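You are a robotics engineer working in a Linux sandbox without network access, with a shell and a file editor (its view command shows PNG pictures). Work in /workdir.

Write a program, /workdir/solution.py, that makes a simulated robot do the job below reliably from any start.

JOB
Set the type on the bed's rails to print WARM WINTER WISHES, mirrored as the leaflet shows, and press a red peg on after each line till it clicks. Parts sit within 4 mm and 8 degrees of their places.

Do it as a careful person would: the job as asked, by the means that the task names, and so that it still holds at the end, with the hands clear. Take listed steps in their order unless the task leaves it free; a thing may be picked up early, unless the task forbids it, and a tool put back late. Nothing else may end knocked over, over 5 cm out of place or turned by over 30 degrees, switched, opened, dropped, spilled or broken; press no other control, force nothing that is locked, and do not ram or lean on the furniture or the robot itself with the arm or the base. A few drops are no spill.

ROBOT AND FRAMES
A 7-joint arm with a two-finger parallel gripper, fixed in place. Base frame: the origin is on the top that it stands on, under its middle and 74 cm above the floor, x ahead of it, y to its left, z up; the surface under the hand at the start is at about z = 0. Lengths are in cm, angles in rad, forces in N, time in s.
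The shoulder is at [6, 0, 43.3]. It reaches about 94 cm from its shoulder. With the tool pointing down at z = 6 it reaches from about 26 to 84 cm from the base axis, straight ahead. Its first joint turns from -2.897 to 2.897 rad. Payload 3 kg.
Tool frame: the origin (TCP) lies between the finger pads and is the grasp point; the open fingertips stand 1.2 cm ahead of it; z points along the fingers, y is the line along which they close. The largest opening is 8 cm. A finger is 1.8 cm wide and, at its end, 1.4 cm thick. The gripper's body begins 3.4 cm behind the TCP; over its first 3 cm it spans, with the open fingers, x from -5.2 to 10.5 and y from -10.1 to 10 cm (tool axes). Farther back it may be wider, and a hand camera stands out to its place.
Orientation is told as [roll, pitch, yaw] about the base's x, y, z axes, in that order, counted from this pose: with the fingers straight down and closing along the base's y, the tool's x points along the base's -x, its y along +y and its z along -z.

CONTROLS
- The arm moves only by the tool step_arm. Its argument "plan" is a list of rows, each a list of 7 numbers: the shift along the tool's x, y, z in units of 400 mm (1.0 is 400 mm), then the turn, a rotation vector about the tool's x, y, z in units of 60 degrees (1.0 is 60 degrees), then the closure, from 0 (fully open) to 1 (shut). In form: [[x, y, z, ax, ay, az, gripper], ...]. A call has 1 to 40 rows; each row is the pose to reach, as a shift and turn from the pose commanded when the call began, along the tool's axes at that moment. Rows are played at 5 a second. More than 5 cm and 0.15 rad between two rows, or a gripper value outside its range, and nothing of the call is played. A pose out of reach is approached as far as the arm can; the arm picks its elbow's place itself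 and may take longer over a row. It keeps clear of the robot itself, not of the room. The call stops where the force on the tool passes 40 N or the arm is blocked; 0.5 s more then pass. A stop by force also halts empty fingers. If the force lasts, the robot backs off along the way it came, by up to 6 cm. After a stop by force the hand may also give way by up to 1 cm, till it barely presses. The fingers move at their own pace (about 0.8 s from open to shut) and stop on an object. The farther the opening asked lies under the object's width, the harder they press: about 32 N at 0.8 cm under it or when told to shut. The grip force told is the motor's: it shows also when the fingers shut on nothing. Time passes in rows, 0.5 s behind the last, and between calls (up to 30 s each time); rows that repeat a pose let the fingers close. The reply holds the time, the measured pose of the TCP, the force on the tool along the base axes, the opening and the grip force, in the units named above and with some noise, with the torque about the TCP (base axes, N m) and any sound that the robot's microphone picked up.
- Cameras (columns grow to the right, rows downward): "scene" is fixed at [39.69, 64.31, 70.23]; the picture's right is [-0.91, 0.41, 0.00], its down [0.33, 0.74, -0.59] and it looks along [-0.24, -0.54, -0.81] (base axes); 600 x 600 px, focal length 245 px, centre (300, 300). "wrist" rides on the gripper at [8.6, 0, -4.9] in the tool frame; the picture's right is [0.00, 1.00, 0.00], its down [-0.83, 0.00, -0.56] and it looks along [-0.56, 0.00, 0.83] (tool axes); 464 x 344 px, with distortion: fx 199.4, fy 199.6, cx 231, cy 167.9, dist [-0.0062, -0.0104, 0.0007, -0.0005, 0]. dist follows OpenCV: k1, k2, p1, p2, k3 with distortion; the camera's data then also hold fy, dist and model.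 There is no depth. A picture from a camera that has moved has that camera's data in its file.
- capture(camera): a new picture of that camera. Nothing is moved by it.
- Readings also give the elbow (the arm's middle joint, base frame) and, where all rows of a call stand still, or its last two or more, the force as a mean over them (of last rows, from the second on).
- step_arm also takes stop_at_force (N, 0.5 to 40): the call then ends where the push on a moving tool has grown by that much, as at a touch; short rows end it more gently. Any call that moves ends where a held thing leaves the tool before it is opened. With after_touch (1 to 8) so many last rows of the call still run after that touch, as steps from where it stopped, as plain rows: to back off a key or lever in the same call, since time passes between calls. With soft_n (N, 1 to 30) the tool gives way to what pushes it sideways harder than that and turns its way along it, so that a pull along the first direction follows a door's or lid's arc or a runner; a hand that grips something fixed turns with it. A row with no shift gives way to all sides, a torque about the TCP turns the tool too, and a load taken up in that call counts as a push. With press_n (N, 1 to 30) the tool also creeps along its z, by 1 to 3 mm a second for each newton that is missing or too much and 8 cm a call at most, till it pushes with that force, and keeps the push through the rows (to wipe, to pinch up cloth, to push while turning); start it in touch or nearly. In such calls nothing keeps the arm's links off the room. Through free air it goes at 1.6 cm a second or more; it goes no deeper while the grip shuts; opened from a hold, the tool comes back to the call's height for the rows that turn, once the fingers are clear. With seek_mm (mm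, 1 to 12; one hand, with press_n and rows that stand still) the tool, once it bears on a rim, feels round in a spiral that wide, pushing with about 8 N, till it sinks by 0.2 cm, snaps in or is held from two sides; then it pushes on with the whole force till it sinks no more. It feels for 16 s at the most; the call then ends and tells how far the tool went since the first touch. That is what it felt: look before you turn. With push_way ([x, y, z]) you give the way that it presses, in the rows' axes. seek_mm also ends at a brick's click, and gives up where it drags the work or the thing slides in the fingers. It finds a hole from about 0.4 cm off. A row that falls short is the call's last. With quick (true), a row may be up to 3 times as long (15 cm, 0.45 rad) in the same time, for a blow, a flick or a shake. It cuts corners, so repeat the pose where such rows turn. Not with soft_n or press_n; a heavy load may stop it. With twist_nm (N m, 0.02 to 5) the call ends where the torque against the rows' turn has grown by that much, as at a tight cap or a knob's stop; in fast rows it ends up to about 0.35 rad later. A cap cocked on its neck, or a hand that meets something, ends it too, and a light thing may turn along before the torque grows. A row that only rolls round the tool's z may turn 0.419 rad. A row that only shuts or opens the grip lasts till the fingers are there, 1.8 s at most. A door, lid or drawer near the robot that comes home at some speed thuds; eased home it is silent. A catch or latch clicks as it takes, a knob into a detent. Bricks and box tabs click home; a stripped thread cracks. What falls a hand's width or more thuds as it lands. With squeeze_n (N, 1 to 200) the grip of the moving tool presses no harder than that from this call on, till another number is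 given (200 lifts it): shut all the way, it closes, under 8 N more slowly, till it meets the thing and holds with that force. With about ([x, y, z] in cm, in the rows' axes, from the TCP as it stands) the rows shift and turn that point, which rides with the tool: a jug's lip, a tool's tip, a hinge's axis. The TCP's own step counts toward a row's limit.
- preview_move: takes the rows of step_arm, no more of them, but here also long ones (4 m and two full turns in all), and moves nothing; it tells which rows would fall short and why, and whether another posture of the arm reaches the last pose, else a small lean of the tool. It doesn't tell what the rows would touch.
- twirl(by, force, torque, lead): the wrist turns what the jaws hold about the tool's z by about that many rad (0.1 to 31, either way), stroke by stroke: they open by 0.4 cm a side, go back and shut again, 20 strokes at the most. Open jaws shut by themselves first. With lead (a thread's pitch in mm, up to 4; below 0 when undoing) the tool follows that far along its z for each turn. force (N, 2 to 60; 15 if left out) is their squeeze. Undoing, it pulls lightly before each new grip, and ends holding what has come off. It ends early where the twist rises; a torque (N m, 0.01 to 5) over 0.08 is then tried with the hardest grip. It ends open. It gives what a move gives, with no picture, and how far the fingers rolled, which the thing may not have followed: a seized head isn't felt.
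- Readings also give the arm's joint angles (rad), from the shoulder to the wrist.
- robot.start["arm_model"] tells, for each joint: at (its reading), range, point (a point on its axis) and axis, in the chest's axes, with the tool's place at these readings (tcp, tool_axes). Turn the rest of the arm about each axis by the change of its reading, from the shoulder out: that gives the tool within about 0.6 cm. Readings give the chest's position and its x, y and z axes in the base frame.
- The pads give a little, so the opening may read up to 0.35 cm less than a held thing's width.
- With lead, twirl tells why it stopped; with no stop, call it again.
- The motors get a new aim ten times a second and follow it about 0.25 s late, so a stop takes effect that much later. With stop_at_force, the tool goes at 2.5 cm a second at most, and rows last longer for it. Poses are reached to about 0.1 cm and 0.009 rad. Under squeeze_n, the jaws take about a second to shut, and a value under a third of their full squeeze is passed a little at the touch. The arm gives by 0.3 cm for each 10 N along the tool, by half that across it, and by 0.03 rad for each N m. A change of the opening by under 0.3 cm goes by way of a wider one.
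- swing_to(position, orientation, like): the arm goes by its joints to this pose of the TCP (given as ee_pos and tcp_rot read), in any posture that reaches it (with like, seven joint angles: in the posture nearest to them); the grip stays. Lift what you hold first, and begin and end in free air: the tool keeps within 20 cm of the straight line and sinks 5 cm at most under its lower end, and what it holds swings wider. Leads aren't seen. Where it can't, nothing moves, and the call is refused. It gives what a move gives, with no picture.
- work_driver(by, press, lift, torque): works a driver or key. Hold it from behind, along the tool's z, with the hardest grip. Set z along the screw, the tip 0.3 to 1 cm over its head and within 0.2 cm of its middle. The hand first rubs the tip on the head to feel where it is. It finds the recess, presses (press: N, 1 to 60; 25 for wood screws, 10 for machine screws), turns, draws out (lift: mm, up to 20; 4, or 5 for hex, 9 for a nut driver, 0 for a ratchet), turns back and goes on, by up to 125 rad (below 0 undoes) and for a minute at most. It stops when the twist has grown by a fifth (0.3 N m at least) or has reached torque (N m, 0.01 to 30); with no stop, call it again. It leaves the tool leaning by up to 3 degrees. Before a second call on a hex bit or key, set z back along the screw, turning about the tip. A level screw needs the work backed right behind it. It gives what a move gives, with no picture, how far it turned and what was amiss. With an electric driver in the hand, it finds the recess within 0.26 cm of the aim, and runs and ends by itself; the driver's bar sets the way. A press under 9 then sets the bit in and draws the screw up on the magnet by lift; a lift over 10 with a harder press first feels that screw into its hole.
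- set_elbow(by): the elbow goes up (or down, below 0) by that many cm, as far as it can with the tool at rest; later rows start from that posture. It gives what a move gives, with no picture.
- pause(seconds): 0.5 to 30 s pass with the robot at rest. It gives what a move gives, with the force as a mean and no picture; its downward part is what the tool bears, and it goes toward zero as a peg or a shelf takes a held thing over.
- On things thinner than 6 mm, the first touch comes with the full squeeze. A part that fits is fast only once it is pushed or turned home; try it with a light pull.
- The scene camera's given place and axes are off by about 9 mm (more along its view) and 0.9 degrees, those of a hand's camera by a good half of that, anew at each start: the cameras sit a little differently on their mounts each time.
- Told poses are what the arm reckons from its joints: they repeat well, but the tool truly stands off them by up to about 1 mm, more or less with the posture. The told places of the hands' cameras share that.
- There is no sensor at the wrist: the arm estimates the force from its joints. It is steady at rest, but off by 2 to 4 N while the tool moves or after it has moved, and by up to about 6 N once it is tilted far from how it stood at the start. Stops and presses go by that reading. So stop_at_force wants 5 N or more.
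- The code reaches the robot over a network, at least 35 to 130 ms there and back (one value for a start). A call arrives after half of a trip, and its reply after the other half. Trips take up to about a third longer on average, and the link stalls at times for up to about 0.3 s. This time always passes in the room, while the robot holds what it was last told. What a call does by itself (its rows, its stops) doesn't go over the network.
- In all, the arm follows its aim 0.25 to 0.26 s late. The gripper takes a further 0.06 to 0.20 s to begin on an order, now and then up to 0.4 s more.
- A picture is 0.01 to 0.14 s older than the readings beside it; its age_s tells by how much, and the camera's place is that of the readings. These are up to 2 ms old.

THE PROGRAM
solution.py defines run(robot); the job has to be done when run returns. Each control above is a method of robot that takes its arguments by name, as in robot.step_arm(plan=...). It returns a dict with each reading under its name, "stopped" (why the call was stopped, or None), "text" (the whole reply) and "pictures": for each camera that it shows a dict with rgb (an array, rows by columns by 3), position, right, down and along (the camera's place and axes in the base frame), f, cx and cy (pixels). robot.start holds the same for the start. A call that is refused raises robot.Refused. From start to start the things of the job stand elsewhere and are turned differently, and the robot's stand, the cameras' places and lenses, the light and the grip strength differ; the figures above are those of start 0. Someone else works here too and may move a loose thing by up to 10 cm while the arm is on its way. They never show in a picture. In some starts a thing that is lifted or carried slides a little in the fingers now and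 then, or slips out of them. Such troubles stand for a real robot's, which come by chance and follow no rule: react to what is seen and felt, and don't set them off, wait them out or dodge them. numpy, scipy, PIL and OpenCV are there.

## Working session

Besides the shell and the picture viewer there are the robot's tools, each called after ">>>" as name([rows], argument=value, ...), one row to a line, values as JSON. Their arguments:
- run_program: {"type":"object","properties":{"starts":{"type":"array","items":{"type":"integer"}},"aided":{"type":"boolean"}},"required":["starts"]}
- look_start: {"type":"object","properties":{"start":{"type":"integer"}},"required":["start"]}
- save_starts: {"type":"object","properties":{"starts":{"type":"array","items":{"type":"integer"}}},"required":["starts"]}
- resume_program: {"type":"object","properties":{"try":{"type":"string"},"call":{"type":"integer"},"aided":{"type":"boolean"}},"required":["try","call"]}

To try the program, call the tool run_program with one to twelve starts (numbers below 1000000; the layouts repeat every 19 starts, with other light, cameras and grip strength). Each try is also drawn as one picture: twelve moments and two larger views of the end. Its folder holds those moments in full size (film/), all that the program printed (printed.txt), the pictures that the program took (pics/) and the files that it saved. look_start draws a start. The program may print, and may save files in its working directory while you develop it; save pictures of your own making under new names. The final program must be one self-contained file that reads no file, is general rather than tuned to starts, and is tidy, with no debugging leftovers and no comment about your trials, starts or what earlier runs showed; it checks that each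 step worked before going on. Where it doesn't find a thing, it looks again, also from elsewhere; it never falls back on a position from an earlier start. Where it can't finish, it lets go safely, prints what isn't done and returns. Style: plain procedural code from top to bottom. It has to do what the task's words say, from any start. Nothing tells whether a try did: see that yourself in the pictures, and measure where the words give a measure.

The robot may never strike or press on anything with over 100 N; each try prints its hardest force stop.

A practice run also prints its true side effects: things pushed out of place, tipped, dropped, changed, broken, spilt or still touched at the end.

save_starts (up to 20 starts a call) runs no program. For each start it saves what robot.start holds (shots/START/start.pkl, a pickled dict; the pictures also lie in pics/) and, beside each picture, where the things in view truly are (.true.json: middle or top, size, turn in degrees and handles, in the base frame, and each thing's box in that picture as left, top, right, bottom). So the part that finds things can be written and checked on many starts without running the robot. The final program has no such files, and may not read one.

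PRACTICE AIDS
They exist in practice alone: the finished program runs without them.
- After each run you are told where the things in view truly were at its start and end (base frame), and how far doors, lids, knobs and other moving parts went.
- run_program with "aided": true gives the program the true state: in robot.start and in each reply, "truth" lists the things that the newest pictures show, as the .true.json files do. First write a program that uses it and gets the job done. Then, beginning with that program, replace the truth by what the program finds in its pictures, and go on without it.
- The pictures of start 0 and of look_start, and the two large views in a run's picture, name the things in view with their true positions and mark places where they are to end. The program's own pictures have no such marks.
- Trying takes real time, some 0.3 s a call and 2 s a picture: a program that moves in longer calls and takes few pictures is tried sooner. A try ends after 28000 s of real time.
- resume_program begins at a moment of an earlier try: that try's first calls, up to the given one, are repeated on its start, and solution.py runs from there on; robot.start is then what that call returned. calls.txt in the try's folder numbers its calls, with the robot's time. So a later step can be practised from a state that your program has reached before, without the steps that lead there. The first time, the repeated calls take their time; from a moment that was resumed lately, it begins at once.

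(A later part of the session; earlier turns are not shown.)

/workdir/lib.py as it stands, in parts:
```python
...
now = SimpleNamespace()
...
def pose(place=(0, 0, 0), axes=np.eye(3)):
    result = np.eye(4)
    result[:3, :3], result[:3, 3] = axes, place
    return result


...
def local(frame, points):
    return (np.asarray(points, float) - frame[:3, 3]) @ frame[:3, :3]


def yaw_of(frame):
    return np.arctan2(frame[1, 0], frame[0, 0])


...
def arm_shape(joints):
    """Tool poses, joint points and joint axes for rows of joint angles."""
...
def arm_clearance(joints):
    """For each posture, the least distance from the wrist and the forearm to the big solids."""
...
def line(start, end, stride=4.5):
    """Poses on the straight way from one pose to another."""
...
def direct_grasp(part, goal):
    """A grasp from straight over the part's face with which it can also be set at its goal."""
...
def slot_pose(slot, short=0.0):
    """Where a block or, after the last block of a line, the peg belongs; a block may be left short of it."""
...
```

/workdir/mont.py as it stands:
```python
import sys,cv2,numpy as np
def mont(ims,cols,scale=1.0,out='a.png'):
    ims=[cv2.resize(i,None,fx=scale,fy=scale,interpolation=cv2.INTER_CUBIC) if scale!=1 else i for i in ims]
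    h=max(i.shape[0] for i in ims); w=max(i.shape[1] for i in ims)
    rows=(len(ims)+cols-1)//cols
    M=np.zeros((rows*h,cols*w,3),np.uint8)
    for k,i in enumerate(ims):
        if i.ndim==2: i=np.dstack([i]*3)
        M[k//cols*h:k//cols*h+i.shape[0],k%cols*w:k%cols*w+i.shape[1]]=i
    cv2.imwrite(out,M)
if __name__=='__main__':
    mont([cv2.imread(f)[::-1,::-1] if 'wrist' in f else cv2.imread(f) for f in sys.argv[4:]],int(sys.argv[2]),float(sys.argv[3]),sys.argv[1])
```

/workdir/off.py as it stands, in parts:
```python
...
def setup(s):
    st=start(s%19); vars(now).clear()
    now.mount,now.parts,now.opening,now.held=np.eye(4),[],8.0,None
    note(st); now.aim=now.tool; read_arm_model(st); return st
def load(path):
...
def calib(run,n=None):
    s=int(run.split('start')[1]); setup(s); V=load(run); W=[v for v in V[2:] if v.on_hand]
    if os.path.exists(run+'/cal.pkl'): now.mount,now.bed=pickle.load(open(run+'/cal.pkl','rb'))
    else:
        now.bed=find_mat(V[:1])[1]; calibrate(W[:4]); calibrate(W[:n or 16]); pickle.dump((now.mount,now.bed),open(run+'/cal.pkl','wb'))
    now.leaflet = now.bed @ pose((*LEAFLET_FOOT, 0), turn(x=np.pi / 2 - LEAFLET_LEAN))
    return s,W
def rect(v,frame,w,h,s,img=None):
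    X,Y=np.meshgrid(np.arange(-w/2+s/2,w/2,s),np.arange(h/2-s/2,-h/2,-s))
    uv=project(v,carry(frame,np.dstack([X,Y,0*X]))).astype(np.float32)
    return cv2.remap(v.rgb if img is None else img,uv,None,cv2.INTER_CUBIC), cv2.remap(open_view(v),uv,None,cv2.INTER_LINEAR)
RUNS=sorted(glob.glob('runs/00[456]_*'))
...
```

>>> run_program(starts=[2,3,5,6,7,9,10,11,15,16,17,18], aided=true)

```text
start 2: the program ran to its end; ended at 1378 s after 911 calls; force stops 0; side effects: none; picture: runs/016_start2/film.png
truly, at the start (base frame, cm): letter w block middle [76.0, -18.7, 1.2], turned 88.0 degrees; letter a block middle [58.6, -29.2, 2.1], turned 115.0 degrees; letter r block middle [54.3, -4.8, 1.2], turned -48.0 degrees; letter m block middle [0.6, -21.4, 1.2], turned -159.0 degrees; snowflake block middle [10.3, -23.5, 2.1], turned 83.0 degrees; letter w block middle [33.0, -36.2, 2.1], turned -59.0 degrees; letter i block middle [4.9, -34.0, 2.1], turned 152.0 degrees; letter n block middle [67.6, -44.6, 1.6], turned 4.0 degrees; letter t block middle [50.8, -37.1, 2.1], turned 80.0 degrees; letter e block middle [26.8, -40.4, 2.1], turned 73.0 degrees; letter r block middle [58.2, -17.6, 2.1], turned -83.0 degrees; letter w block middle [29.9, -13.0, 1.2], turned -162.0 degrees; letter i block middle [59.5, -37.4, 2.1], turned 143.0 degrees; letter s block middle [38.9, -45.7, 1.1], turned -73.0 degrees; letter h block middle [19.6, -33.8, 2.1], turned -25.0 degrees; letter e block middle [72.2, -40.8, 2.1], turned -106.0 degrees
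truly, at the end (base frame, cm): letter w block middle [32.9, -24.5, 3.2], turned -180.0 degrees; letter a block middle [35.8, -29.3, 3.2], turned -180.0 degrees; letter r block middle [37.9, -29.3, 3.2], turned 180.0 degrees; letter m block middle [40.2, -29.3, 3.2], turned 179.0 degrees; snowflake block middle [42.7, -29.3, 3.2], turned 0.0 degrees; letter w block middle [33.1, -29.3, 3.2], turned -180.0 degrees; letter i block middle [35.2, -19.7, 3.2], turned -180.0 degrees; letter n block middle [36.8, -24.5, 3.2], turned 0.0 degrees; letter t block middle [39.0, -24.5, 3.2], turned -180.0 degrees; letter e block middle [41.1, -24.4, 3.2], turned -180.0 degrees; letter r block middle [43.2, -24.5, 3.2], turned -180.0 degrees; letter w block middle [33.0, -19.7, 3.2], turned -180.0 degrees; letter i block middle [35.1, -24.5, 3.2], turned -180.0 degrees; letter s block middle [43.1, -19.7, 3.2], turned 180.0 degrees; letter h block middle [39.0, -19.7, 3.2], turned 180.0 degrees; letter e block middle [41.0, -19.7, 3.2], turned 180.0 degrees
Not done: line 3, place 7 (o).

start 3: the program ran to its end; ended at 993 s after 641 calls; force stops 0; side effects: none; picture: runs/016_start3/film.png
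truly, at the start (base frame, cm): letter w block middle [13.0, 57.3, 1.2], turned 180.0 degrees; letter a block middle [10.5, 50.1, 1.2], turned 84.0 degrees; letter r block middle [40.1, 65.1, 2.1], turned -162.0 degrees; letter m block middle [23.3, 13.0, 2.1], turned -115.0 degrees; snowflake block middle [45.1, 15.4, 1.4], turned -158.0 degrees; letter w block middle [40.3, 39.2, 2.1], turned 94.0 degrees; letter i block middle [44.2, 9.3, 1.7], turned 72.0 degrees; letter n block middle [36.1, 44.4, 2.1], turned 11.0 degrees; letter t block middle [24.8, 74.0, 1.6], turned 179.0 degrees; letter e block middle [33.3, 5.0, 2.1], turned 106.0 degrees; letter r block middle [18.9, 61.1, 2.1], turned -77.0 degrees; letter w block middle [41.6, 21.3, 2.1], turned 144.0 degrees; letter i block middle [38.1, 75.6, 1.2], turned -99.0 degrees; letter s block middle [9.4, 28.3, 1.2], turned 85.0 degrees; letter h block middle [26.4, -0.1, 1.2], turned -39.0 degrees; letter e block middle [29.3, 75.6, 1.2], turned 177.0 degrees
truly, at the end (base frame, cm): letter w block middle [29.3, 33.1, 3.2], turned -90.0 degrees; letter a block middle [29.3, 35.7, 3.2], turned -90.0 degrees; letter r block middle [24.4, 43.1, 3.2], turned -89.0 degrees; letter m block middle [29.3, 40.2, 3.2], turned -90.0 degrees; snowflake block middle [29.3, 42.7, 3.2], turned 90.0 degrees; letter w block middle [19.7, 33.0, 3.2], turned -90.0 degrees; letter i block middle [24.5, 35.1, 3.2], turned -90.0 degrees; letter n block middle [24.5, 36.8, 3.2], turned 90.0 degrees; letter t block middle [24.5, 39.0, 3.2], turned -90.0 degrees; letter e block middle [24.5, 41.1, 3.2], turned -90.0 degrees; letter r block middle [29.3, 37.9, 3.2], turned -90.0 degrees; letter w block middle [24.5, 32.9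, 3.2], turned -90.0 degrees; letter i block middle [19.7, 35.2, 3.2], turned 90.0 degrees; letter s block middle [19.7, 43.1, 3.2], turned -90.0 degrees; letter h block middle [19.6, 39.0, 3.2], turned -90.0 degrees; letter e block middle [19.6, 40.9, 3.2], turned -90.0 degrees

start 5: the program ran to its end; ended at 916 s after 587 calls; force stops 0; side effects: none; picture: runs/016_start5/film.png
truly, at the start (base frame, cm): letter w block middle [66.5, 14.8, 2.1], turned 130.0 degrees; letter a block middle [45.2, 28.7, 1.1], turned 130.0 degrees; letter r block middle [35.1, 19.7, 1.2], turned -39.0 degrees; letter m block middle [32.0, -12.4, 2.1], turned 161.0 degrees; snowflake block middle [29.9, -36.3, 1.2], turned -38.0 degrees; letter w block middle [15.6, -18.1, 1.7], turned 120.0 degrees; letter i block middle [17.9, -22.5, 0.7], turned 35.0 degrees; letter n block middle [62.2, 23.3, 2.1], turned 26.0 degrees; letter t block middle [28.6, 23.4, 1.2], turned -80.0 degrees; letter e block middle [29.9, -17.6, 2.1], turned -29.0 degrees; letter r block middle [63.1, 7.0, 2.1], turned 4.0 degrees; letter w block middle [28.6, -26.0, 2.1], turned -83.0 degrees; letter i block middle [59.9, 40.4, 1.2], turned -112.0 degrees; letter s block middle [21.1, -15.7, 2.1], turned -26.0 degrees; letter h block middle [45.1, -3.8, 2.1], turned -56.0 degrees; letter e block middle [54.9, -5.2, 2.1], turned -79.0 degrees
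truly, at the end (base frame, cm): letter w block middle [37.1, 2.4, 3.2], turned -135.0 degrees; letter a block middle [42.5, 1.0, 3.2], turned -135.0 degrees; letter r block middle [44.0, 2.5, 3.2], turned -135.0 degrees; letter m block middle [45.6, 4.1, 3.2], turned -135.0 degrees; snowflake block middle [47.4, 5.9, 3.2], turned 45.0 degrees; letter w block middle [33.8, 5.9, 3.2], turned -135.0 degrees; letter i block middle [35.3, 7.4, 3.2], turned -135.0 degrees; letter n block middle [39.8, 5.1, 3.2], turned 45.0 degrees; letter t block middle [41.3, 6.7, 3.2], turned -135.0 degrees; letter e block middle [42.9, 8.2, 3.2], turned -135.0 degrees; letter r block middle [44.4, 9.7, 3.2], turned -135.0 degrees; letter w block middle [40.6, -0.9, 3.2], turned -135.0 degrees; letter i block middle [38.6, 3.9, 3.2], turned -135.0 degrees; letter s block middle [36.5, 8.7, 3.2], turned -135.0 degrees; letter h block middle [38.0, 10.1, 3.2], turned -135.0 degrees; letter e block middle [39.4, 11.5, 3.2], turned -135.0 degrees

start 6: the program ran to its end; ended at 704 s after 404 calls; force stops 0; side effects: none; picture: runs/016_start6/film.png
truly, at the start (base frame, cm): letter w block middle [21.8, 72.1, 1.2], turned -43.0 degrees; letter a block middle [45.8, 49.0, 1.1], turned -125.0 degrees; letter r block middle [24.1, 60.4, 2.1], turned -44.0 degrees; letter m block middle [39.4, -6.4, 1.8], turned 30.0 degrees; snowflake block middle [25.8, 12.0, 2.1], turned -85.0 degrees; letter w block middle [35.1, 41.0, 2.1], turned -178.0 degrees; letter i block middle [34.0, -5.3, 2.1], turned 85.0 degrees; letter n block middle [34.7, 58.8, 2.1], turned -37.0 degrees; letter t block middle [35.7, 35.5, 2.1], turned 39.0 degrees; letter e block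 middle [40.1, 16.7, 2.1], turned 63.0 degrees; letter r block middle [11.0, 39.1, 1.2], turned -138.0 degrees; letter w block middle [42.0, 10.8, 2.1], turned -51.0 degrees; letter i block middle [25.4, 65.9, 1.2], turned 95.0 degrees; letter s block middle [40.0, 2.3, 2.1], turned 104.0 degrees; letter h block middle [21.3, 7.1, 2.1], turned 79.0 degrees; letter e block middle [39.1, 22.8, 2.1], turned -178.0 degrees
truly, at the end (base frame, cm): letter w block middle [29.3, 23.1, 3.2], turned -90.0 degrees; letter a block middle [29.3, 25.8, 3.2], turned -90.0 degrees; letter r block middle [24.5, 33.3, 3.2], turned -90.0 degrees; letter m block middle [29.3, 30.2, 3.2], turned -90.0 degrees; snowflake block middle [29.3, 32.8, 3.2], turned 90.0 degrees; letter w block middle [24.5, 23.0, 3.2], turned -90.0 degrees; letter i block middle [19.7, 26.2, 3.2], turned -91.0 degrees; letter n block middle [24.5, 26.8, 3.2], turned 90.0 degrees; letter t block middle [24.5, 29.0, 3.2], turned -90.0 degrees; letter e block middle [24.5, 31.1, 3.2], turned -89.0 degrees; letter r block middle [29.3, 28.0, 3.2], turned -90.0 degrees; letter w block middle [19.7, 24.0, 3.2], turned -91.0 degrees; letter i block middle [24.5, 25.1, 3.2], turned 90.0 degrees; letter s block middle [40.0, 2.3, 2.1], turned 103.0 degrees; letter h block middle [21.3, 7.1, 2.1], turned 79.0 degrees; letter e block middle [39.1, 22.8, 2.1], turned -178.0 degrees
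Not done: line 3, place 2 (I).
Not done: line 3, place 3 (S).
Not done: line 3, place 4 (H).
Not done: line 3, place 5 (E).
Not done: line 3, place 6 (S).
Not done: line 1, place 6 (o).
Not done: line 2, place 7 (o).
Not done: line 3, place 7 (o).

start 7: the program ran to its end; ended at 394 s after 214 calls; force stops 0; side effects: pressed on wallx- with the arm or base; picture: runs/016_start7/film.png
truly, at the start (base frame, cm): letter w block middle [1.6, 58.3, 1.2], turned 158.0 degrees; letter a block middle [42.2, 57.7, 2.1], turned -179.0 degrees; letter r block middle [16.1, 57.0, 2.1], turned 101.0 degrees; letter m block middle [43.7, 27.8, 1.8], turned 38.0 degrees; snowflake block middle [27.1, 3.1, 1.7], turned 162.0 degrees; letter w block middle [43.9, 35.8, 1.8], turned 14.0 degrees; letter i block middle [32.3, 23.8, 2.1], turned 92.0 degrees; letter n block middle [27.6, 68.5, 2.1], turned 148.0 degrees; letter t block middle [33.2, 58.9, 2.1], turned 0.0 degrees; letter e block middle [40.8, 7.5, 2.1], turned 106.0 degrees; letter r block middle [39.3, 76.5, 1.2], turned -82.0 degrees; letter w block middle [37.7, 16.5, 2.1], turned -25.0 degrees; letter i block middle [24.8, 52.8, 2.1], turned 112.0 degrees; letter s block middle [44.2, 13.8, 1.7], turned -132.0 degrees; letter h block middle [7.6, 34.6, 1.2], turned -24.0 degrees; letter e block middle [38.2, 47.9, 2.1], turned -10.0 degrees
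truly, at the end (base frame, cm): letter w block middle [29.3, 33.1, 3.2], turned -90.0 degrees; letter a block middle [29.2, 35.8, 3.2], turned -90.0 degrees; letter r block middle [29.2, 37.9, 3.2], turned -90.0 degrees; letter m block middle [29.2, 40.2, 3.2], turned -90.0 degrees; letter w block middle [43.9, 35.8, 1.8], turned 14.0 degrees; letter i block middle [32.3, 23.8, 2.1], turned 92.0 degrees; letter n block middle [27.6, 68.5, 2.1], turned 148.0 degrees; letter t block middle [33.2, 58.9, 2.1], turned 0.0 degrees; letter e block middle [40.8, 7.5, 2.1], turned 106.0 degrees; letter r block middle [39.3, 76.5, 1.2], turned -82.0 degrees; letter w block middle [37.7, 16.5, 2.1], turned -25.0 degrees; letter i block middle [24.8, 52.8, 2.1], turned 112.0 degrees; letter s block middle [44.2, 13.8, 1.7], turned -132.0 degrees; letter h block middle [7.6, 34.6, 1.2], turned -24.0 degrees; letter e block middle [38.2, 47.9, 2.1], turned -10.0 degrees; letter s block middle [39.6, 1.1, 1.2], turned 174.0 degrees
Not done: line 1, place 5 (*).
Not done: line 2, place 1 (W).
Not done: line 2, place 2 (I).
Not done: line 2, place 3 (N).
Not done: line 2, place 4 (T).
Not done: line 2, place 5 (E).
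Not done: line 2, place 6 (R).
Not done: line 3, place 1 (W).
Not done: line 3, place 2 (I).
Not done: line 3, place 3 (S).
Not done: line 3, place 4 (H).
Not done: line 3, place 5 (E).
Not done: line 3, place 6 (S).
Not done: line 1, place 6 (o).
Not done: line 2, place 7 (o).
Not done: line 3, place 7 (o).

start 9: the program ran to its end; ended at 608 s after 406 calls; force stops 0; side effects: none; picture: runs/016_start9/film.png
truly, at the start (base frame, cm): letter w block middle [50.2, 44.8, 1.2], turned 15.0 degrees; letter a block middle [70.5, 15.8, 2.1], turned -61.0 degrees; letter r block middle [66.9, 26.6, 2.1], turned -15.0 degrees; letter m block middle [21.5, -13.9, 2.1], turned 40.0 degrees; snowflake block middle [63.9, 8.3, 2.1], turned -139.0 degrees; letter w block middle [39.8, -19.5, 2.1], turned -84.0 degrees; letter i block middle [31.2, -8.7, 2.1], turned 154.0 degrees; letter n block middle [64.7, 43.5, 1.2], turned -96.0 degrees; letter t block middle [61.5, 39.2, 2.1], turned -135.0 degrees; letter e block middle [24.3, -18.8, 1.8], turned 114.0 degrees; letter r block middle [74.3, 22.8, 2.1], turned 34.0 degrees; letter w block middle [47.4, -10.2, 2.1], turned 4.0 degrees; letter i block middle [71.6, 27.5, 2.1], turned 39.0 degrees; letter s block middle [49.0, -2.9, 2.1], turned 157.0 degrees; letter h block middle [39.5, -10.8, 2.1], turned 105.0 degrees; letter e block middle [65.3, 32.8, 2.1], turned -93.0 degrees
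truly, at the end (base frame, cm): letter w block middle [40.7, 6.0, 3.2], turned -135.0 degrees; letter a block middle [46.0, 4.5, 3.2], turned -135.0 degrees; letter r block middle [47.6, 6.1, 3.2], turned -135.0 degrees; letter m block middle [49.1, 7.6, 3.2], turned -135.0 degrees; snowflake block middle [51.1, 9.6, 3.2], turned -135.0 degrees; letter w block middle [37.3, 9.5, 3.2], turned -135.0 degrees; letter i block middle [38.8, 11.0, 3.2], turned -135.0 degrees; letter n block middle [43.4, 8.7, 3.2], turned -135.0 degrees; letter t block middle [44.9, 10.2, 3.2], turned -135.0 degrees; letter e block middle [42.9, 15.1, 3.2], turned -135.0 degrees; letter r block middle [47.9, 13.2, 3.2], turned -135.0 degrees; letter w block middle [44.1, 2.7, 3.2], turned -135.0 degrees; letter i block middle [42.1, 7.5, 3.2], turned 45.0 degrees; letter s block middle [40.0, 12.2, 3.2], turned -135.0 degrees; letter h block middle [41.5, 13.7, 3.2], turned -135.0 degrees; letter e block middle [46.4, 11.8, 3.2], turned -134.0 degrees

start 10: the program ran to its end; ended at 1212 s after 733 calls; force stops 1, the hardest at 40 N; side effects: none; picture: runs/016_start10/film.png
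truly, at the start (base frame, cm): letter w block middle [40.7, 37.7, 1.2], turned 98.0 degrees; letter a block middle [63.9, 35.1, 2.1], turned 52.0 degrees; letter r block middle [58.5, 38.7, 2.1], turned 78.0 degrees; letter m block middle [43.3, -6.7, 2.1], turned 138.0 degrees; snowflake block middle [46.1, -2.6, 2.1], turned 172.0 degrees; letter w block middle [25.8, 0.5, 2.1], turned -53.0 degrees; letter i block middle [27.4, -15.5, 1.7], turned 154.0 degrees; letter n block middle [54.2, 33.5, 2.1], turned -73.0 degrees; letter t block middle [67.8, 24.7, 2.1], turned -31.0 degrees; letter e block middle [36.3, 0.8, 2.1], turned 79.0 degrees; letter r block middle [59.7, 48.7, 1.1], turned 134.0 degrees; letter w block middle [64.1, 11.1, 2.1], turned -149.0 degrees; letter i block middle [75.8, 31.2, 2.1], turned -8.0 degrees; letter s block middle [57.7, 1.3, 1.1], turned -57.0 degrees; letter h block middle [24.7, -7.0, 2.1], turned -88.0 degrees; letter e block middle [77.2, 24.8, 2.1], turned -91.0 degrees
truly, at the end (base frame, cm): letter w block middle [44.2, 9.7, 3.2], turned -135.0 degrees; letter a block middle [46.0, 11.6, 3.2], turned -135.0 degrees; letter r block middle [47.6, 13.1, 3.2], turned -135.0 degrees; letter m block middle [49.2, 14.7, 3.2], turned -135.0 degrees; snowflake block middle [51.0, 16.6, 3.2], turned 45.0 degrees; letter w block middle [40.7, 13.0, 3.2], turned -135.0 degrees; letter i block middle [38.8, 18.0, 3.2], turned -135.0 degrees; letter n block middle [43.4, 15.7, 3.2], turned -135.0 degrees; letter t block middle [45.0, 17.3, 3.2], turned -135.0 degrees; letter e block middle [43.0, 22.2, 3.2], turned -135.0 degrees; letter r block middle [47.9, 20.3, 3.2], turned -135.0 degrees; letter w block middle [37.3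, 16.5, 3.2], turned -135.0 degrees; letter i block middle [42.2, 14.5, 3.2], turned -135.0 degrees; letter s block middle [36.1, 28.4, 1.1], turned -59.0 degrees; letter h block middle [41.5, 20.7, 3.2], turned -135.0 degrees; letter e block middle [46.5, 18.9, 3.2], turned -135.0 degrees
Not done: line 3, place 6 (S).
Not done: line 1, place 6 (o).
Not done: line 2, place 7 (o).
Not done: line 3, place 7 (o).

start 11: the program ran to its end; ended at 922 s after 621 calls; force stops 0; side effects: none; picture: runs/016_start11/film.png
truly, at the start (base frame, cm): letter w block middle [25.0, 67.6, 2.1], turned 178.0 degrees; letter a block middle [35.6, 43.2, 2.1], turned -9.0 degrees; letter r block middle [12.7, 69.0, 1.1], turned -17.0 degrees; letter m block middle [37.2, 10.0, 2.1], turned -1.0 degrees; snowflake block middle [7.1, 33.9, 1.2], turned -33.0 degrees; letter w block middle [37.8, 2.3, 1.6], turned -119.0 degrees; letter i block middle [27.4, 1.2, 1.2], turned -28.0 degrees; letter n block middle [26.9, 61.5, 2.1], turned 108.0 degrees; letter t block middle [38.7, 54.6, 2.1], turned 120.0 degrees; letter e block middle [41.2, 18.0, 2.1], turned 40.0 degrees; letter r block middle [19.3, 72.4, 2.1], turned 96.0 degrees; letter w block middle [33.0, 1.7, 1.2], turned 177.0 degrees; letter i block middle [29.9, 68.9, 2.1], turned -172.0 degrees; letter s block middle [25.4, 9.5, 2.1], turned 96.0 degrees; letter h block middle [35.6, 34.7, 2.1], turned -37.0 degrees; letter e block middle [26.8, 75.8, 1.2], turned -25.0 degrees
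truly, at the end (base frame, cm): letter w block middle [29.3, 33.1, 3.2], turned -90.0 degrees; letter a block middle [29.3, 35.8, 3.2], turned -90.0 degrees; letter r block middle [24.5, 43.3, 3.2], turned -90.0 degrees; letter m block middle [29.3, 40.3, 3.2], turned -90.0 degrees; snowflake block middle [29.3, 42.8, 3.2], turned -90.0 degrees; letter w block middle [19.7, 33.0, 3.2], turned -90.0 degrees; letter i block middle [19.6, 35.2, 3.2], turned 90.0 degrees; letter n block middle [24.5, 36.8, 3.2], turned -90.0 degrees; letter t block middle [24.5, 39.2, 3.2], turned -90.0 degrees; letter e block middle [24.5, 41.3, 3.2], turned -90.0 degrees; letter r block middle [29.3, 37.9, 3.2], turned -90.0 degrees; letter w block middle [24.5, 32.9, 3.2], turned -90.0 degrees; letter i block middle [24.5, 35.2, 3.2], turned -90.0 degrees; letter s block middle [19.7, 43.1, 3.2], turned -89.0 degrees; letter h block middle [19.7, 39.1, 3.2], turned -89.0 degrees; letter e block middle [19.7, 41.0, 3.2], turned -89.0 degrees

start 15: the program ran to its end; ended at 734 s after 489 calls; force stops 0; side effects: none; picture: runs/016_start15/film.png
truly, at the start (base frame, cm): letter w block middle [72.7, -13.4, 1.6], turned -95.0 degrees; letter a block middle [79.9, -23.1, 1.2], turned -107.0 degrees; letter r block middle [71.6, -20.0, 2.1], turned -118.0 degrees; letter m block middle [14.0, -22.3, 2.1], turned 21.0 degrees; snowflake block middle [20.8, -28.1, 2.1], turned -141.0 degrees; letter w block middle [5.0, -14.4, 1.2], turned 40.0 degrees; letter i block middle [10.5, -39.9, 2.1], turned 39.0 degrees; letter n block middle [65.7, -41.9, 2.1], turned -45.0 degrees; letter t block middle [66.3, -16.8, 2.1], turned -170.0 degrees; letter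 e block middle [38.5, -13.4, 1.2], turned -78.0 degrees; letter r block middle [80.5, -17.9, 1.2], turned -11.0 degrees; letter w block middle [45.8, -43.7, 1.8], turned 10.0 degrees; letter i block middle [81.2, -38.1, 1.2], turned 30.0 degrees; letter s block middle [5.7, -35.8, 1.2], turned 169.0 degrees; letter h block middle [46.1, -6.6, 1.2], turned 67.0 degrees; letter e block middle [65.4, -36.1, 2.1], turned -5.0 degrees
truly, at the end (base frame, cm): letter w block middle [38.1, -29.3, 3.2], turned -180.0 degrees; letter a block middle [40.8, -29.3, 3.2], turned -180.0 degrees; letter r block middle [42.9, -29.3, 3.2], turned 180.0 degrees; letter m block middle [45.2, -29.2, 3.2], turned -180.0 degrees; snowflake block middle [47.8, -29.3, 3.2], turned -180.0 degrees; letter w block middle [38.0, -19.7, 3.2], turned 180.0 degrees; letter i block middle [40.1, -24.5, 3.2], turned -180.0 degrees; letter n block middle [41.8, -24.5, 3.2], turned -180.0 degrees; letter t block middle [44.0, -24.4, 3.2], turned -180.0 degrees; letter e block middle [46.0, -19.6, 3.2], turned 180.0 degrees; letter r block middle [48.2, -24.5, 3.2], turned -180.0 degrees; letter w block middle [37.9, -24.5, 3.2], turned -180.0 degrees; letter i block middle [40.2, -19.7, 3.2], turned 180.0 degrees; letter s block middle [41.9, -19.6, 3.2], turned 180.0 degrees; letter h block middle [44.0, -19.6, 3.2], turned 180.0 degrees; letter e block middle [46.1, -24.5, 3.2], turned -180.0 degrees

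start 16: the program ran to its end; ended at 860 s after 573 calls; force stops 0; side effects: none; picture: runs/016_start16/film.png
truly, at the start (base frame, cm): letter w block middle [24.7, 63.6, 2.1], turned -93.0 degrees; letter a block middle [5.2, 64.8, 1.2], turned -88.0 degrees; letter r block middle [23.3, 76.1, 1.2], turned 44.0 degrees; letter m block middle [45.9, 13.6, 1.2], turned 2.0 degrees; snowflake block middle [13.3, 49.5, 1.2], turned -99.0 degrees; letter w block middle [43.9, 41.2, 1.8], turned 167.0 degrees; letter i block middle [18.2, 2.0, 1.2], turned 71.0 degrees; letter n block middle [29.0, 59.0, 2.1], turned 85.0 degrees; letter t block middle [18.7, 75.2, 1.2], turned 62.0 degrees; letter e block middle [38.5, 25.0, 2.1], turned -81.0 degrees; letter r block middle [39.1, 60.6, 2.1], turned -23.0 degrees; letter w block middle [44.6, 2.9, 1.2], turned 126.0 degrees; letter i block middle [4.7, 36.3, 1.2], turned -175.0 degrees; letter s block middle [11.8, 35.8, 1.2], turned -108.0 degrees; letter h block middle [44.4, 34.7, 1.6], turned -86.0 degrees; letter e block middle [20.2, 63.3, 2.1], turned -147.0 degrees
truly, at the end (base frame, cm): letter w block middle [24.5, 33.0, 3.2], turned -90.0 degrees; letter a block middle [29.3, 35.8, 3.2], turned -90.0 degrees; letter r block middle [24.5, 43.2, 3.2], turned -90.0 degrees; letter m block middle [29.3, 40.2, 3.2], turned -90.0 degrees; snowflake block middle [29.3, 42.8, 3.2], turned -90.0 degrees; letter w block middle [19.7, 33.0, 3.2], turned -90.0 degrees; letter i block middle [19.7, 35.2, 3.2], turned -90.0 degrees; letter n block middle [24.5, 36.9, 3.2], turned -90.0 degrees; letter t block middle [24.5, 39.1, 3.2], turned -90.0 degrees; letter e block middle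 [19.7, 41.1, 3.2], turned -90.0 degrees; letter r block middle [29.3, 37.9, 3.2], turned -90.0 degrees; letter w block middle [29.2, 33.1, 3.2], turned -90.0 degrees; letter i block middle [24.5, 35.2, 3.2], turned -90.0 degrees; letter s block middle [19.7, 43.1, 3.2], turned -90.0 degrees; letter h block middle [19.6, 39.1, 3.2], turned -90.0 degrees; letter e block middle [24.5, 41.2, 3.2], turned -90.0 degrees

start 17: the program ran to its end; ended at 1054 s after 620 calls; force stops 0; side effects: none; picture: runs/016_start17/film.png
truly, at the start (base frame, cm): letter w block middle [50.7, 35.0, 1.2], turned 148.0 degrees; letter a block middle [52.5, 40.7, 1.2], turned 39.0 degrees; letter r block middle [67.8, 26.2, 1.2], turned -20.0 degrees; letter m block middle [30.6, -22.1, 2.1], turned -157.0 degrees; snowflake block middle [26.4, -28.9, 2.1], turned -18.0 degrees; letter w block middle [32.8, -27.0, 2.1], turned -60.0 degrees; letter i block middle [40.2, -16.1, 2.1], turned -32.0 degrees; letter n block middle [59.1, 17.7, 2.1], turned -153.0 degrees; letter t block middle [40.1, 32.6, 1.2], turned -91.0 degrees; letter e block middle [32.1, -33.0, 1.0], turned -38.0 degrees; letter r block middle [64.1, 11.9, 2.1], turned -148.0 degrees; letter w block middle [33.8, 15.3, 1.6], turned 74.0 degrees; letter i block middle [45.9, 24.0, 2.1], turned 30.0 degrees; letter s block middle [46.9, -15.1, 1.8], turned -102.0 degrees; letter h block middle [49.1, -3.3, 2.1], turned -124.0 degrees; letter e block middle [52.1, -7.3, 2.1], turned -59.0 degrees
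truly, at the end (base frame, cm): letter w block middle [33.6, -1.2, 3.2], turned -135.0 degrees; letter a block middle [38.9, -2.6, 3.2], turned -135.0 degrees; letter r block middle [40.5, -1.1, 3.2], turned -135.0 degrees; letter m block middle [42.0, 0.5, 3.2], turned -136.0 degrees; snowflake block middle [43.9, 2.4, 3.2], turned -135.0 degrees; letter w block middle [37.0, -4.4, 3.2], turned -135.0 degrees; letter i block middle [31.7, 3.9, 3.2], turned -135.0 degrees; letter n block middle [36.3, 1.5, 3.2], turned -135.0 degrees; letter t block middle [37.8, 3.1, 3.2], turned -135.0 degrees; letter e block middle [35.8, 8.0, 3.2], turned -135.0 degrees; letter r block middle [40.8, 6.2, 3.2], turned -135.0 degrees; letter w block middle [30.2, 2.3, 3.2], turned -135.0 degrees; letter i block middle [35.1, 0.4, 3.2], turned -135.0 degrees; letter s block middle [37.4, 9.5, 3.2], turned -135.0 degrees; letter h block middle [34.4, 6.6, 3.2], turned -135.0 degrees; letter e block middle [39.4, 4.7, 3.2], turned -135.0 degrees

start 18: the program ran to its end; ended at 1177 s after 732 calls; force stops 0; side effects: none; picture: runs/016_start18/film.png
truly, at the start (base frame, cm): letter w block middle [69.7, 23.2, 2.1], turned 96.0 degrees; letter a block middle [66.9, 42.4, 2.1], turned -180.0 degrees; letter r block middle [76.5, 37.0, 1.2], turned 123.0 degrees; letter m block middle [25.5, 2.7, 2.1], turned 51.0 degrees; snowflake block middle [37.9, 27.0, 1.2], turned 28.0 degrees; letter w block middle [23.1, -5.0, 2.1], turned -52.0 degrees; letter i block middle [20.6, -12.5, 1.2], turned 131.0 degrees; letter n block middle [64.9, 13.4, 2.1], turned -23.0 degrees; letter t block middle [80.3, 23.4, 1.2], turned -84.0 degrees; letter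 e block middle [40.7, -11.5, 2.1], turned -59.0 degrees; letter r block middle [53.0, 48.7, 1.2], turned 124.0 degrees; letter w block middle [28.6, -13.7, 2.1], turned -169.0 degrees; letter i block middle [62.0, 39.8, 2.1], turned -15.0 degrees; letter s block middle [57.6, 0.5, 1.1], turned 150.0 degrees; letter h block middle [45.7, -7.5, 2.1], turned -72.0 degrees; letter e block middle [57.6, 41.4, 2.1], turned 157.0 degrees
truly, at the end (base frame, cm): letter w block middle [44.1, 9.8, 3.2], turned -135.0 degrees; letter a block middle [46.0, 11.6, 3.2], turned -135.0 degrees; letter r block middle [47.9, 20.3, 3.2], turned -135.0 degrees; letter m block middle [49.2, 14.8, 3.2], turned -135.0 degrees; snowflake block middle [51.1, 16.6, 3.2], turned -135.0 degrees; letter w block middle [37.3, 16.5, 3.2], turned -135.0 degrees; letter i block middle [38.8, 18.1, 3.2], turned 45.0 degrees; letter n block middle [43.4, 15.7, 3.2], turned 45.0 degrees; letter t block middle [45.0, 17.3, 3.2], turned -135.0 degrees; letter e block middle [46.5, 18.9, 3.2], turned -135.0 degrees; letter r block middle [47.6, 13.2, 3.2], turned -135.0 degrees; letter w block middle [40.7, 13.0, 3.2], turned -135.0 degrees; letter i block middle [42.2, 14.5, 3.2], turned 45.0 degrees; letter s block middle [44.4, 23.6, 3.2], turned -135.0 degrees; letter h block middle [41.5, 20.8, 3.2], turned -135.0 degrees; letter e block middle [42.9, 22.2, 3.2], turned -135.0 degrees
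```

```bash
cd /workdir && sed -i "s/\[-300:\]/.replace('\\\\n',' ')[:40]/" sm.py && python sm.py 016 q && grep -c . runs/016_start7/log.txt && grep -vE "\] (travel [0-9.]+ -?[01]\.[0-9]+ [0-9]+$|slid|down|grip|placed|shut)|changed by as" runs/016_start7/log.txt | tail -42 | cut -c1-220
```

```text
== 016_start2 [1829 1373 c909 v280] fills 47 aside 27 lost 0 seek 0 snap 2 scan 23 | Not done: line 3, place 7 (o).
== 016_start3 [1354 989 c639 v166] fills 38 aside 15 lost 1 seek 0 snap 3 scan 7 | 
== 016_start5 [1188 912 c585 v153] fills 42 aside 11 lost 0 seek 1 snap 3 scan 5 | 
== 016_start6 [887 685 c401 v119] fills 43 aside 4 lost 0 seek 0 snap 0 scan 4 | Not done: line 3, place 2 (I). Not done:
== 016_start7 [471 390 c212 v72] fills 28 aside 1 lost 0 seek 0 snap 0 scan 5 | Not done: line 1, place 5 (*). Not done:
== 016_start9 [807 604 c404 v94] fills 22 aside 2 lost 0 seek 0 snap 3 scan 2 | 
== 016_start10 [1633 1205 c731 v206] fills 49 aside 27 lost 0 seek 0 snap 0 scan 6 | Not done: line 3, place 6 (S). Not done:
== 016_start11 [1248 918 c619 v153] fills 30 aside 9 lost 0 seek 1 snap 3 scan 7 | 
== 016_start15 [959 730 c487 v131] fills 38 aside 4 lost 0 seek 0 snap 3 scan 3 | 
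== 016_start16 [1110 856 c571 v139] fills 39 aside 9 lost 3 seek 0 snap 3 scan 5 | 
== 016_start17 [1411 1050 c618 v166] fills 37 aside 11 lost 0 seek 1 snap 3 scan 6 | 
== 016_start18 [1567 1174 c730 v198] fills 45 aside 22 lost 2 seek 0 snap 3 scan 9 | 
185
[291 209 c121 v34] STOP step_arm stopped in row 1: the arm was blocked (forearm on something outside);  | HEARD None
[291 211 c121 v34] CHECK ('fill', (0, 4), '*')
[293 211 c122 v34] STOP step_arm stopped in row 1: the arm was blocked (forearm on something outside);  | HEARD None
[293 213 c122 v34] CHECK ('fill', (0, 4), '*')
[294 213 c123 v34] STOP step_arm stopped in row 1: the arm was blocked (forearm on something outside);  | HEARD None
[294 214 c123 v34] CHECK ('fill', (0, 4), '*')
[304 221 c127 v36] scan *EEHIINRSSTWWooo 20 []
[304 221 c127 v36] CHECK ('fill', (0, 4), '*')
[355 262 c158 v51] scan *EEHIINRSSTWWooo 20 [[34.0, -9.0]]
[355 262 c158 v51] CHECK ('fill', (0, 4), '*')
[362 272 c160 v52] again * * 2.73 1.07 0.98 [-0.0, -0.01, 0.01] tilt 24.63
[365 272 c161 v52] STOP step_arm stopped in row 12: the arm was blocked (forearm on something outside); | HEARD None
[365 277 c161 v52] CHECK ('fill', (0, 4), '*')
[367 277 c162 v52] STOP step_arm stopped in row 1: the arm was blocked (forearm on something outside);  | HEARD None
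[367 280 c162 v52] CHECK ('fill', (0, 4), '*')
[369 280 c163 v52] STOP step_arm stopped in row 1: the arm was blocked (forearm on something outside);  | HEARD None
[369 281 c163 v52] CHECK ('fill', (0, 4), '*')
[370 281 c164 v52] STOP step_arm stopped in row 1: the arm was blocked (forearm on something outside);  | HEARD None
[370 284 c164 v52] CHECK ('fill', (0, 4), '*')
[380 284 c165 v52] STOP step_arm stopped in row 1: the arm was blocked (forearm on something outside);  | HEARD None
[380 302 c165 v52] CHECK ('fill', (0, 4), '*')
[387 302 c166 v52] STOP step_arm stopped in row 1: the arm was blocked (forearm on something outside);  | HEARD None
[387 313 c166 v52] CHECK ('fill', (0, 4), '*')
[395 321 c170 v54] scan *EEHIINRSSTWWooo 20 []
[395 321 c170 v54] CHECK ('fill', (0, 4), '*')
[446 360 c200 v69] scan *EEHIINRSSTWWooo 20 []
[446 360 c200 v69] CHECK ('fill', (0, 4), '*')
[453 360 c201 v69] STOP step_arm stopped in row 18: the arm was blocked (forearm on something outside); | HEARD None
[453 372 c201 v69] CHECK ('fill', (0, 4), '*')
[456 373 c203 v70] again * * 2.73 1.11 0.99 [0.01, 0.09, -0.03] tilt 24.68
[458 373 c204 v70] STOP step_arm stopped in row 1: the arm was blocked; the commanded pose is now the m | HEARD None
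[458 376 c204 v70] CHECK ('fill', (0, 4), '*')
[460 377 c206 v71] again * * 2.73 1.11 0.99 [0.01, -0.0, 0.01] tilt 25.26
[462 377 c207 v71] STOP step_arm stopped in row 1: the arm was blocked (forearm on something outside);  | HEARD None
[462 380 c207 v71] CHECK ('fill', (0, 4), '*')
[464 380 c208 v71] STOP step_arm stopped in row 1: the arm was blocked (forearm on something outside);  | HEARD None
[464 382 c208 v71] CHECK ('fill', (0, 4), '*')
[467 382 c209 v71] STOP step_arm stopped in row 1: the arm was blocked (forearm on something outside);  | HEARD None
[467 387 c209 v71] CHECK ('fill', (0, 4), '*')
[469 388 c211 v72] again * * 2.73 1.12 0.99 [-0.01, -0.01, 0.01] tilt 25.7
[471 388 c212 v72] STOP step_arm stopped in row 1: the arm was blocked (forearm on something outside);  | HEARD None
[471 390 c212 v72] CHECK ('fill', (0, 4), '*')
```

```bash
cd /workdir && grep -nE "c1(0[5-9]|1[0-9]|2[0-1]) " runs/016_start7/log.txt | cut -c1-200 | tail -14; ls runs/016_start7 | head -50 | tr '\n' ' '; export OMP_NUM_THREADS=1 OPENBLAS_NUM_THREADS=1; python - <<'EOF'
from off import *
setup(7)
for n in (121,161,201,204,207):
    st=pickle.load(open('runs/016_start7/state_%d.pkl'%n,'rb')); vars(now).update(st)
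    t,p,a=arm_shape(now.joints[None])
    print(n,now.tool[:3,3].round(1),now.tool[:3,2].round(2),now.joints.round(2),'elbow',now.reply['elbow'],'wrist',p[0,5].round(1),'arm',arm_clearance(now.joints[None]).round(1))
print(now.bed[:2,3]); print(now.reply['text'][:900])
p=[p for p in now.parts if p.kind=='*'][0]
g=direct_grasp(p,slot_pose((0,4))); print(g and (g.total,g.posture,g.tool[:3,2],arm_shape(g.posture[None])[1][0,[3,5]]))
EOF
```

```text
80:[275 190 c116 v34] CHECK ('fill', (0, 4), '*')
81:[275 190 c116 v34] travel 1.5 -0.0 75
82:[285 198 c118 v34] STOP step_arm stopped in row 24: the arm was blocked (forearm on something outside); | HEARD None
83:[285 205 c118 v34] CHECK ('fill', (0, 4), '*')
84:[285 205 c118 v34] travel 0 -0.0 3
85:[288 205 c119 v34] STOP step_arm stopped in row 1: the arm was blocked (forearm on something outside);  | HEARD None
86:[288 207 c119 v34] CHECK ('fill', (0, 4), '*')
87:[288 207 c119 v34] travel 0 -0.0 3
88:[289 207 c120 v34] STOP step_arm stopped in row 1: the arm was blocked (forearm on something outside);  | HEARD None
89:[289 209 c120 v34] CHECK ('fill', (0, 4), '*')
90:[289 209 c120 v34] travel 0 -0.0 3
91:[291 209 c121 v34] STOP step_arm stopped in row 1: the arm was blocked (forearm on something outside);  | HEARD None
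92:[291 211 c121 v34] CHECK ('fill', (0, 4), '*')
93:[291 211 c121 v34] travel 0 0.0 2
calls.txt film film.png log.txt pics printed.txt solution.py state_100.pkl state_116.pkl state_118.pkl state_119.pkl state_120.pkl state_121.pkl state_122.pkl state_123.pkl state_127.pkl state_158.pkl state_161.pkl state_162.pkl state_163.pkl state_164.pkl state_165.pkl state_166.pkl state_170.pkl state_200.pkl state_201.pkl state_204.pkl state_207.pkl state_208.pkl state_209.pkl state_212.pkl state_32.pkl state_52.pkl state_69.pkl state_85.pkl views.pkl 121 [27.3  0.4  7.8] [ 0.01  0.41 -0.91] [-1.31  0.85  0.97  2.95  1.05 -0.33 -1.23] elbow [19.49, -24.1, 60.69] wrist [26.2 -0.2 30.3] arm [5.9]
161 [27.2 -0.6  7.5] [ 0.    0.41 -0.91] [-1.31  0.84  0.96  2.92  1.17 -0.3  -1.32] elbow [19.41, -24.1, 60.9] wrist [27.4 -1.1 30. ] arm [6.4]
201 [27.9  0.5  7.8] [ 0.02  0.44 -0.9 ] [-1.29  0.78  0.9   2.99  0.77 -0.25 -0.96] elbow [19.39, -22.99, 62.2] wrist [24.4 -1.1 30. ] arm [5.4]
204 [26.5  0.5  7.2] [ 0.01  0.44 -0.9 ] [-1.3   0.82  0.87  3.01  0.74 -0.3  -0.98] elbow [19.2, -24.09, 61.0] wrist [23.3 -1.  29.4] arm [4.3]
207 [26.3  0.6  7.3] [ 0.01  0.44 -0.9 ] [-1.3   0.82  0.87  3.01  0.74 -0.3  -0.97] elbow [19.21, -24.1, 60.89] wrist [23.2 -0.9 29.5] arm [4.2]
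[24.412 38.491]
clock: 380.4
ee_pos: [26.3, 0.64, 7.27]
tcp_rot: [0.44, 0.103, -0.244]
force: [-1.8, -0.9, 0.1]
moment: [-0.09, -0.34, -0.14]
gripper_width: 3.72
finger_force: 0.1
joint angles: [-1.299, 0.82, 0.866, 3.012, 0.74, -0.302, -0.972]
elbow: [19.21, -24.1, 60.89]
joints allow a turn about the tool's z of: [3.665, 0.0]
the forearm leant on something, up to 59 N
chest position: [-0.03, 0.02, 43.31]
chest axes: [[1.0, 0.0, 0.0002], [0.0, 1.0, -0.0006], [-0.0002, 0.0006, 1.0]]
hardest press of base, trunk or arm so far: 561 N
stops so far: 15
stopped in row 1: the arm was blocked (forearm on something outside); the commanded pose is now the measured one
(np.float64(2.393631152698071), array([-1.376,  0.928,  0.963,  2.948,  1.083, -0.372, -1.293]), array([ 0.015,  0.44 , -0.898]), array([[ 18.079, -26.265,  58.488],
       [ 25.981,  -0.669,  29.772]]))
```

View /workdir/runs/016_start7/film.png

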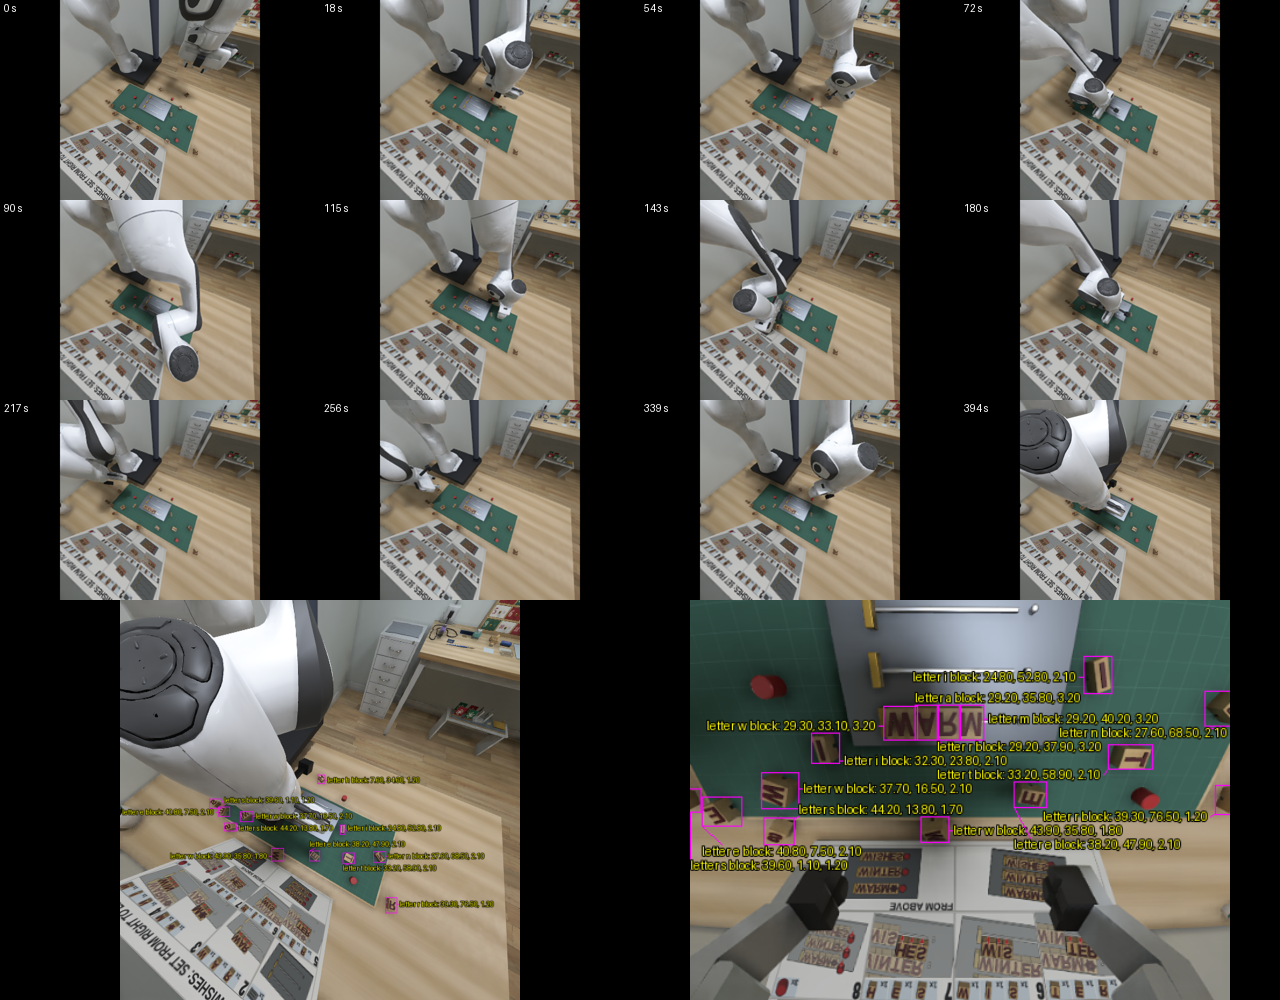

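```bash
cd /workdir && export OMP_NUM_THREADS=1 OPENBLAS_NUM_THREADS=1; cat > t20.py <<'EOF'
from off import *
ims=[]
for run in RUNS:
    s=int(run.split('start')[1])
    if s not in (0,2,6,7,8,10,15,17,25): continue
    s,W=calib(run); V=load(run)
    fr=pose((0,0,0),now.bed[:3,:3])
    im,_=rect(V[0],fr@pose((-20,20,0)),170,130,0.4)
    im=im[:,:,::-1].copy()
    for x in range(-100,70,10): cv2.line(im,(int((x+105)/0.4),0),(int((x+105)/0.4),8 if x else 30),(0,255,255))
    cv2.line(im,(int((32+105)/0.4),0),(int((32+105)/0.4),325),(0,0,255))
    cv2.putText(im,'%d %s %d'%(s,local(now.bed,(0,0,0))[:2].round(),np.degrees(yaw_of(now.bed))),(4,320),0,0.5,(0,255,255)); ims.append(im)
mont(ims,3,1,'a.png')
EOF
python t20.py
```

```text
(no output)
```

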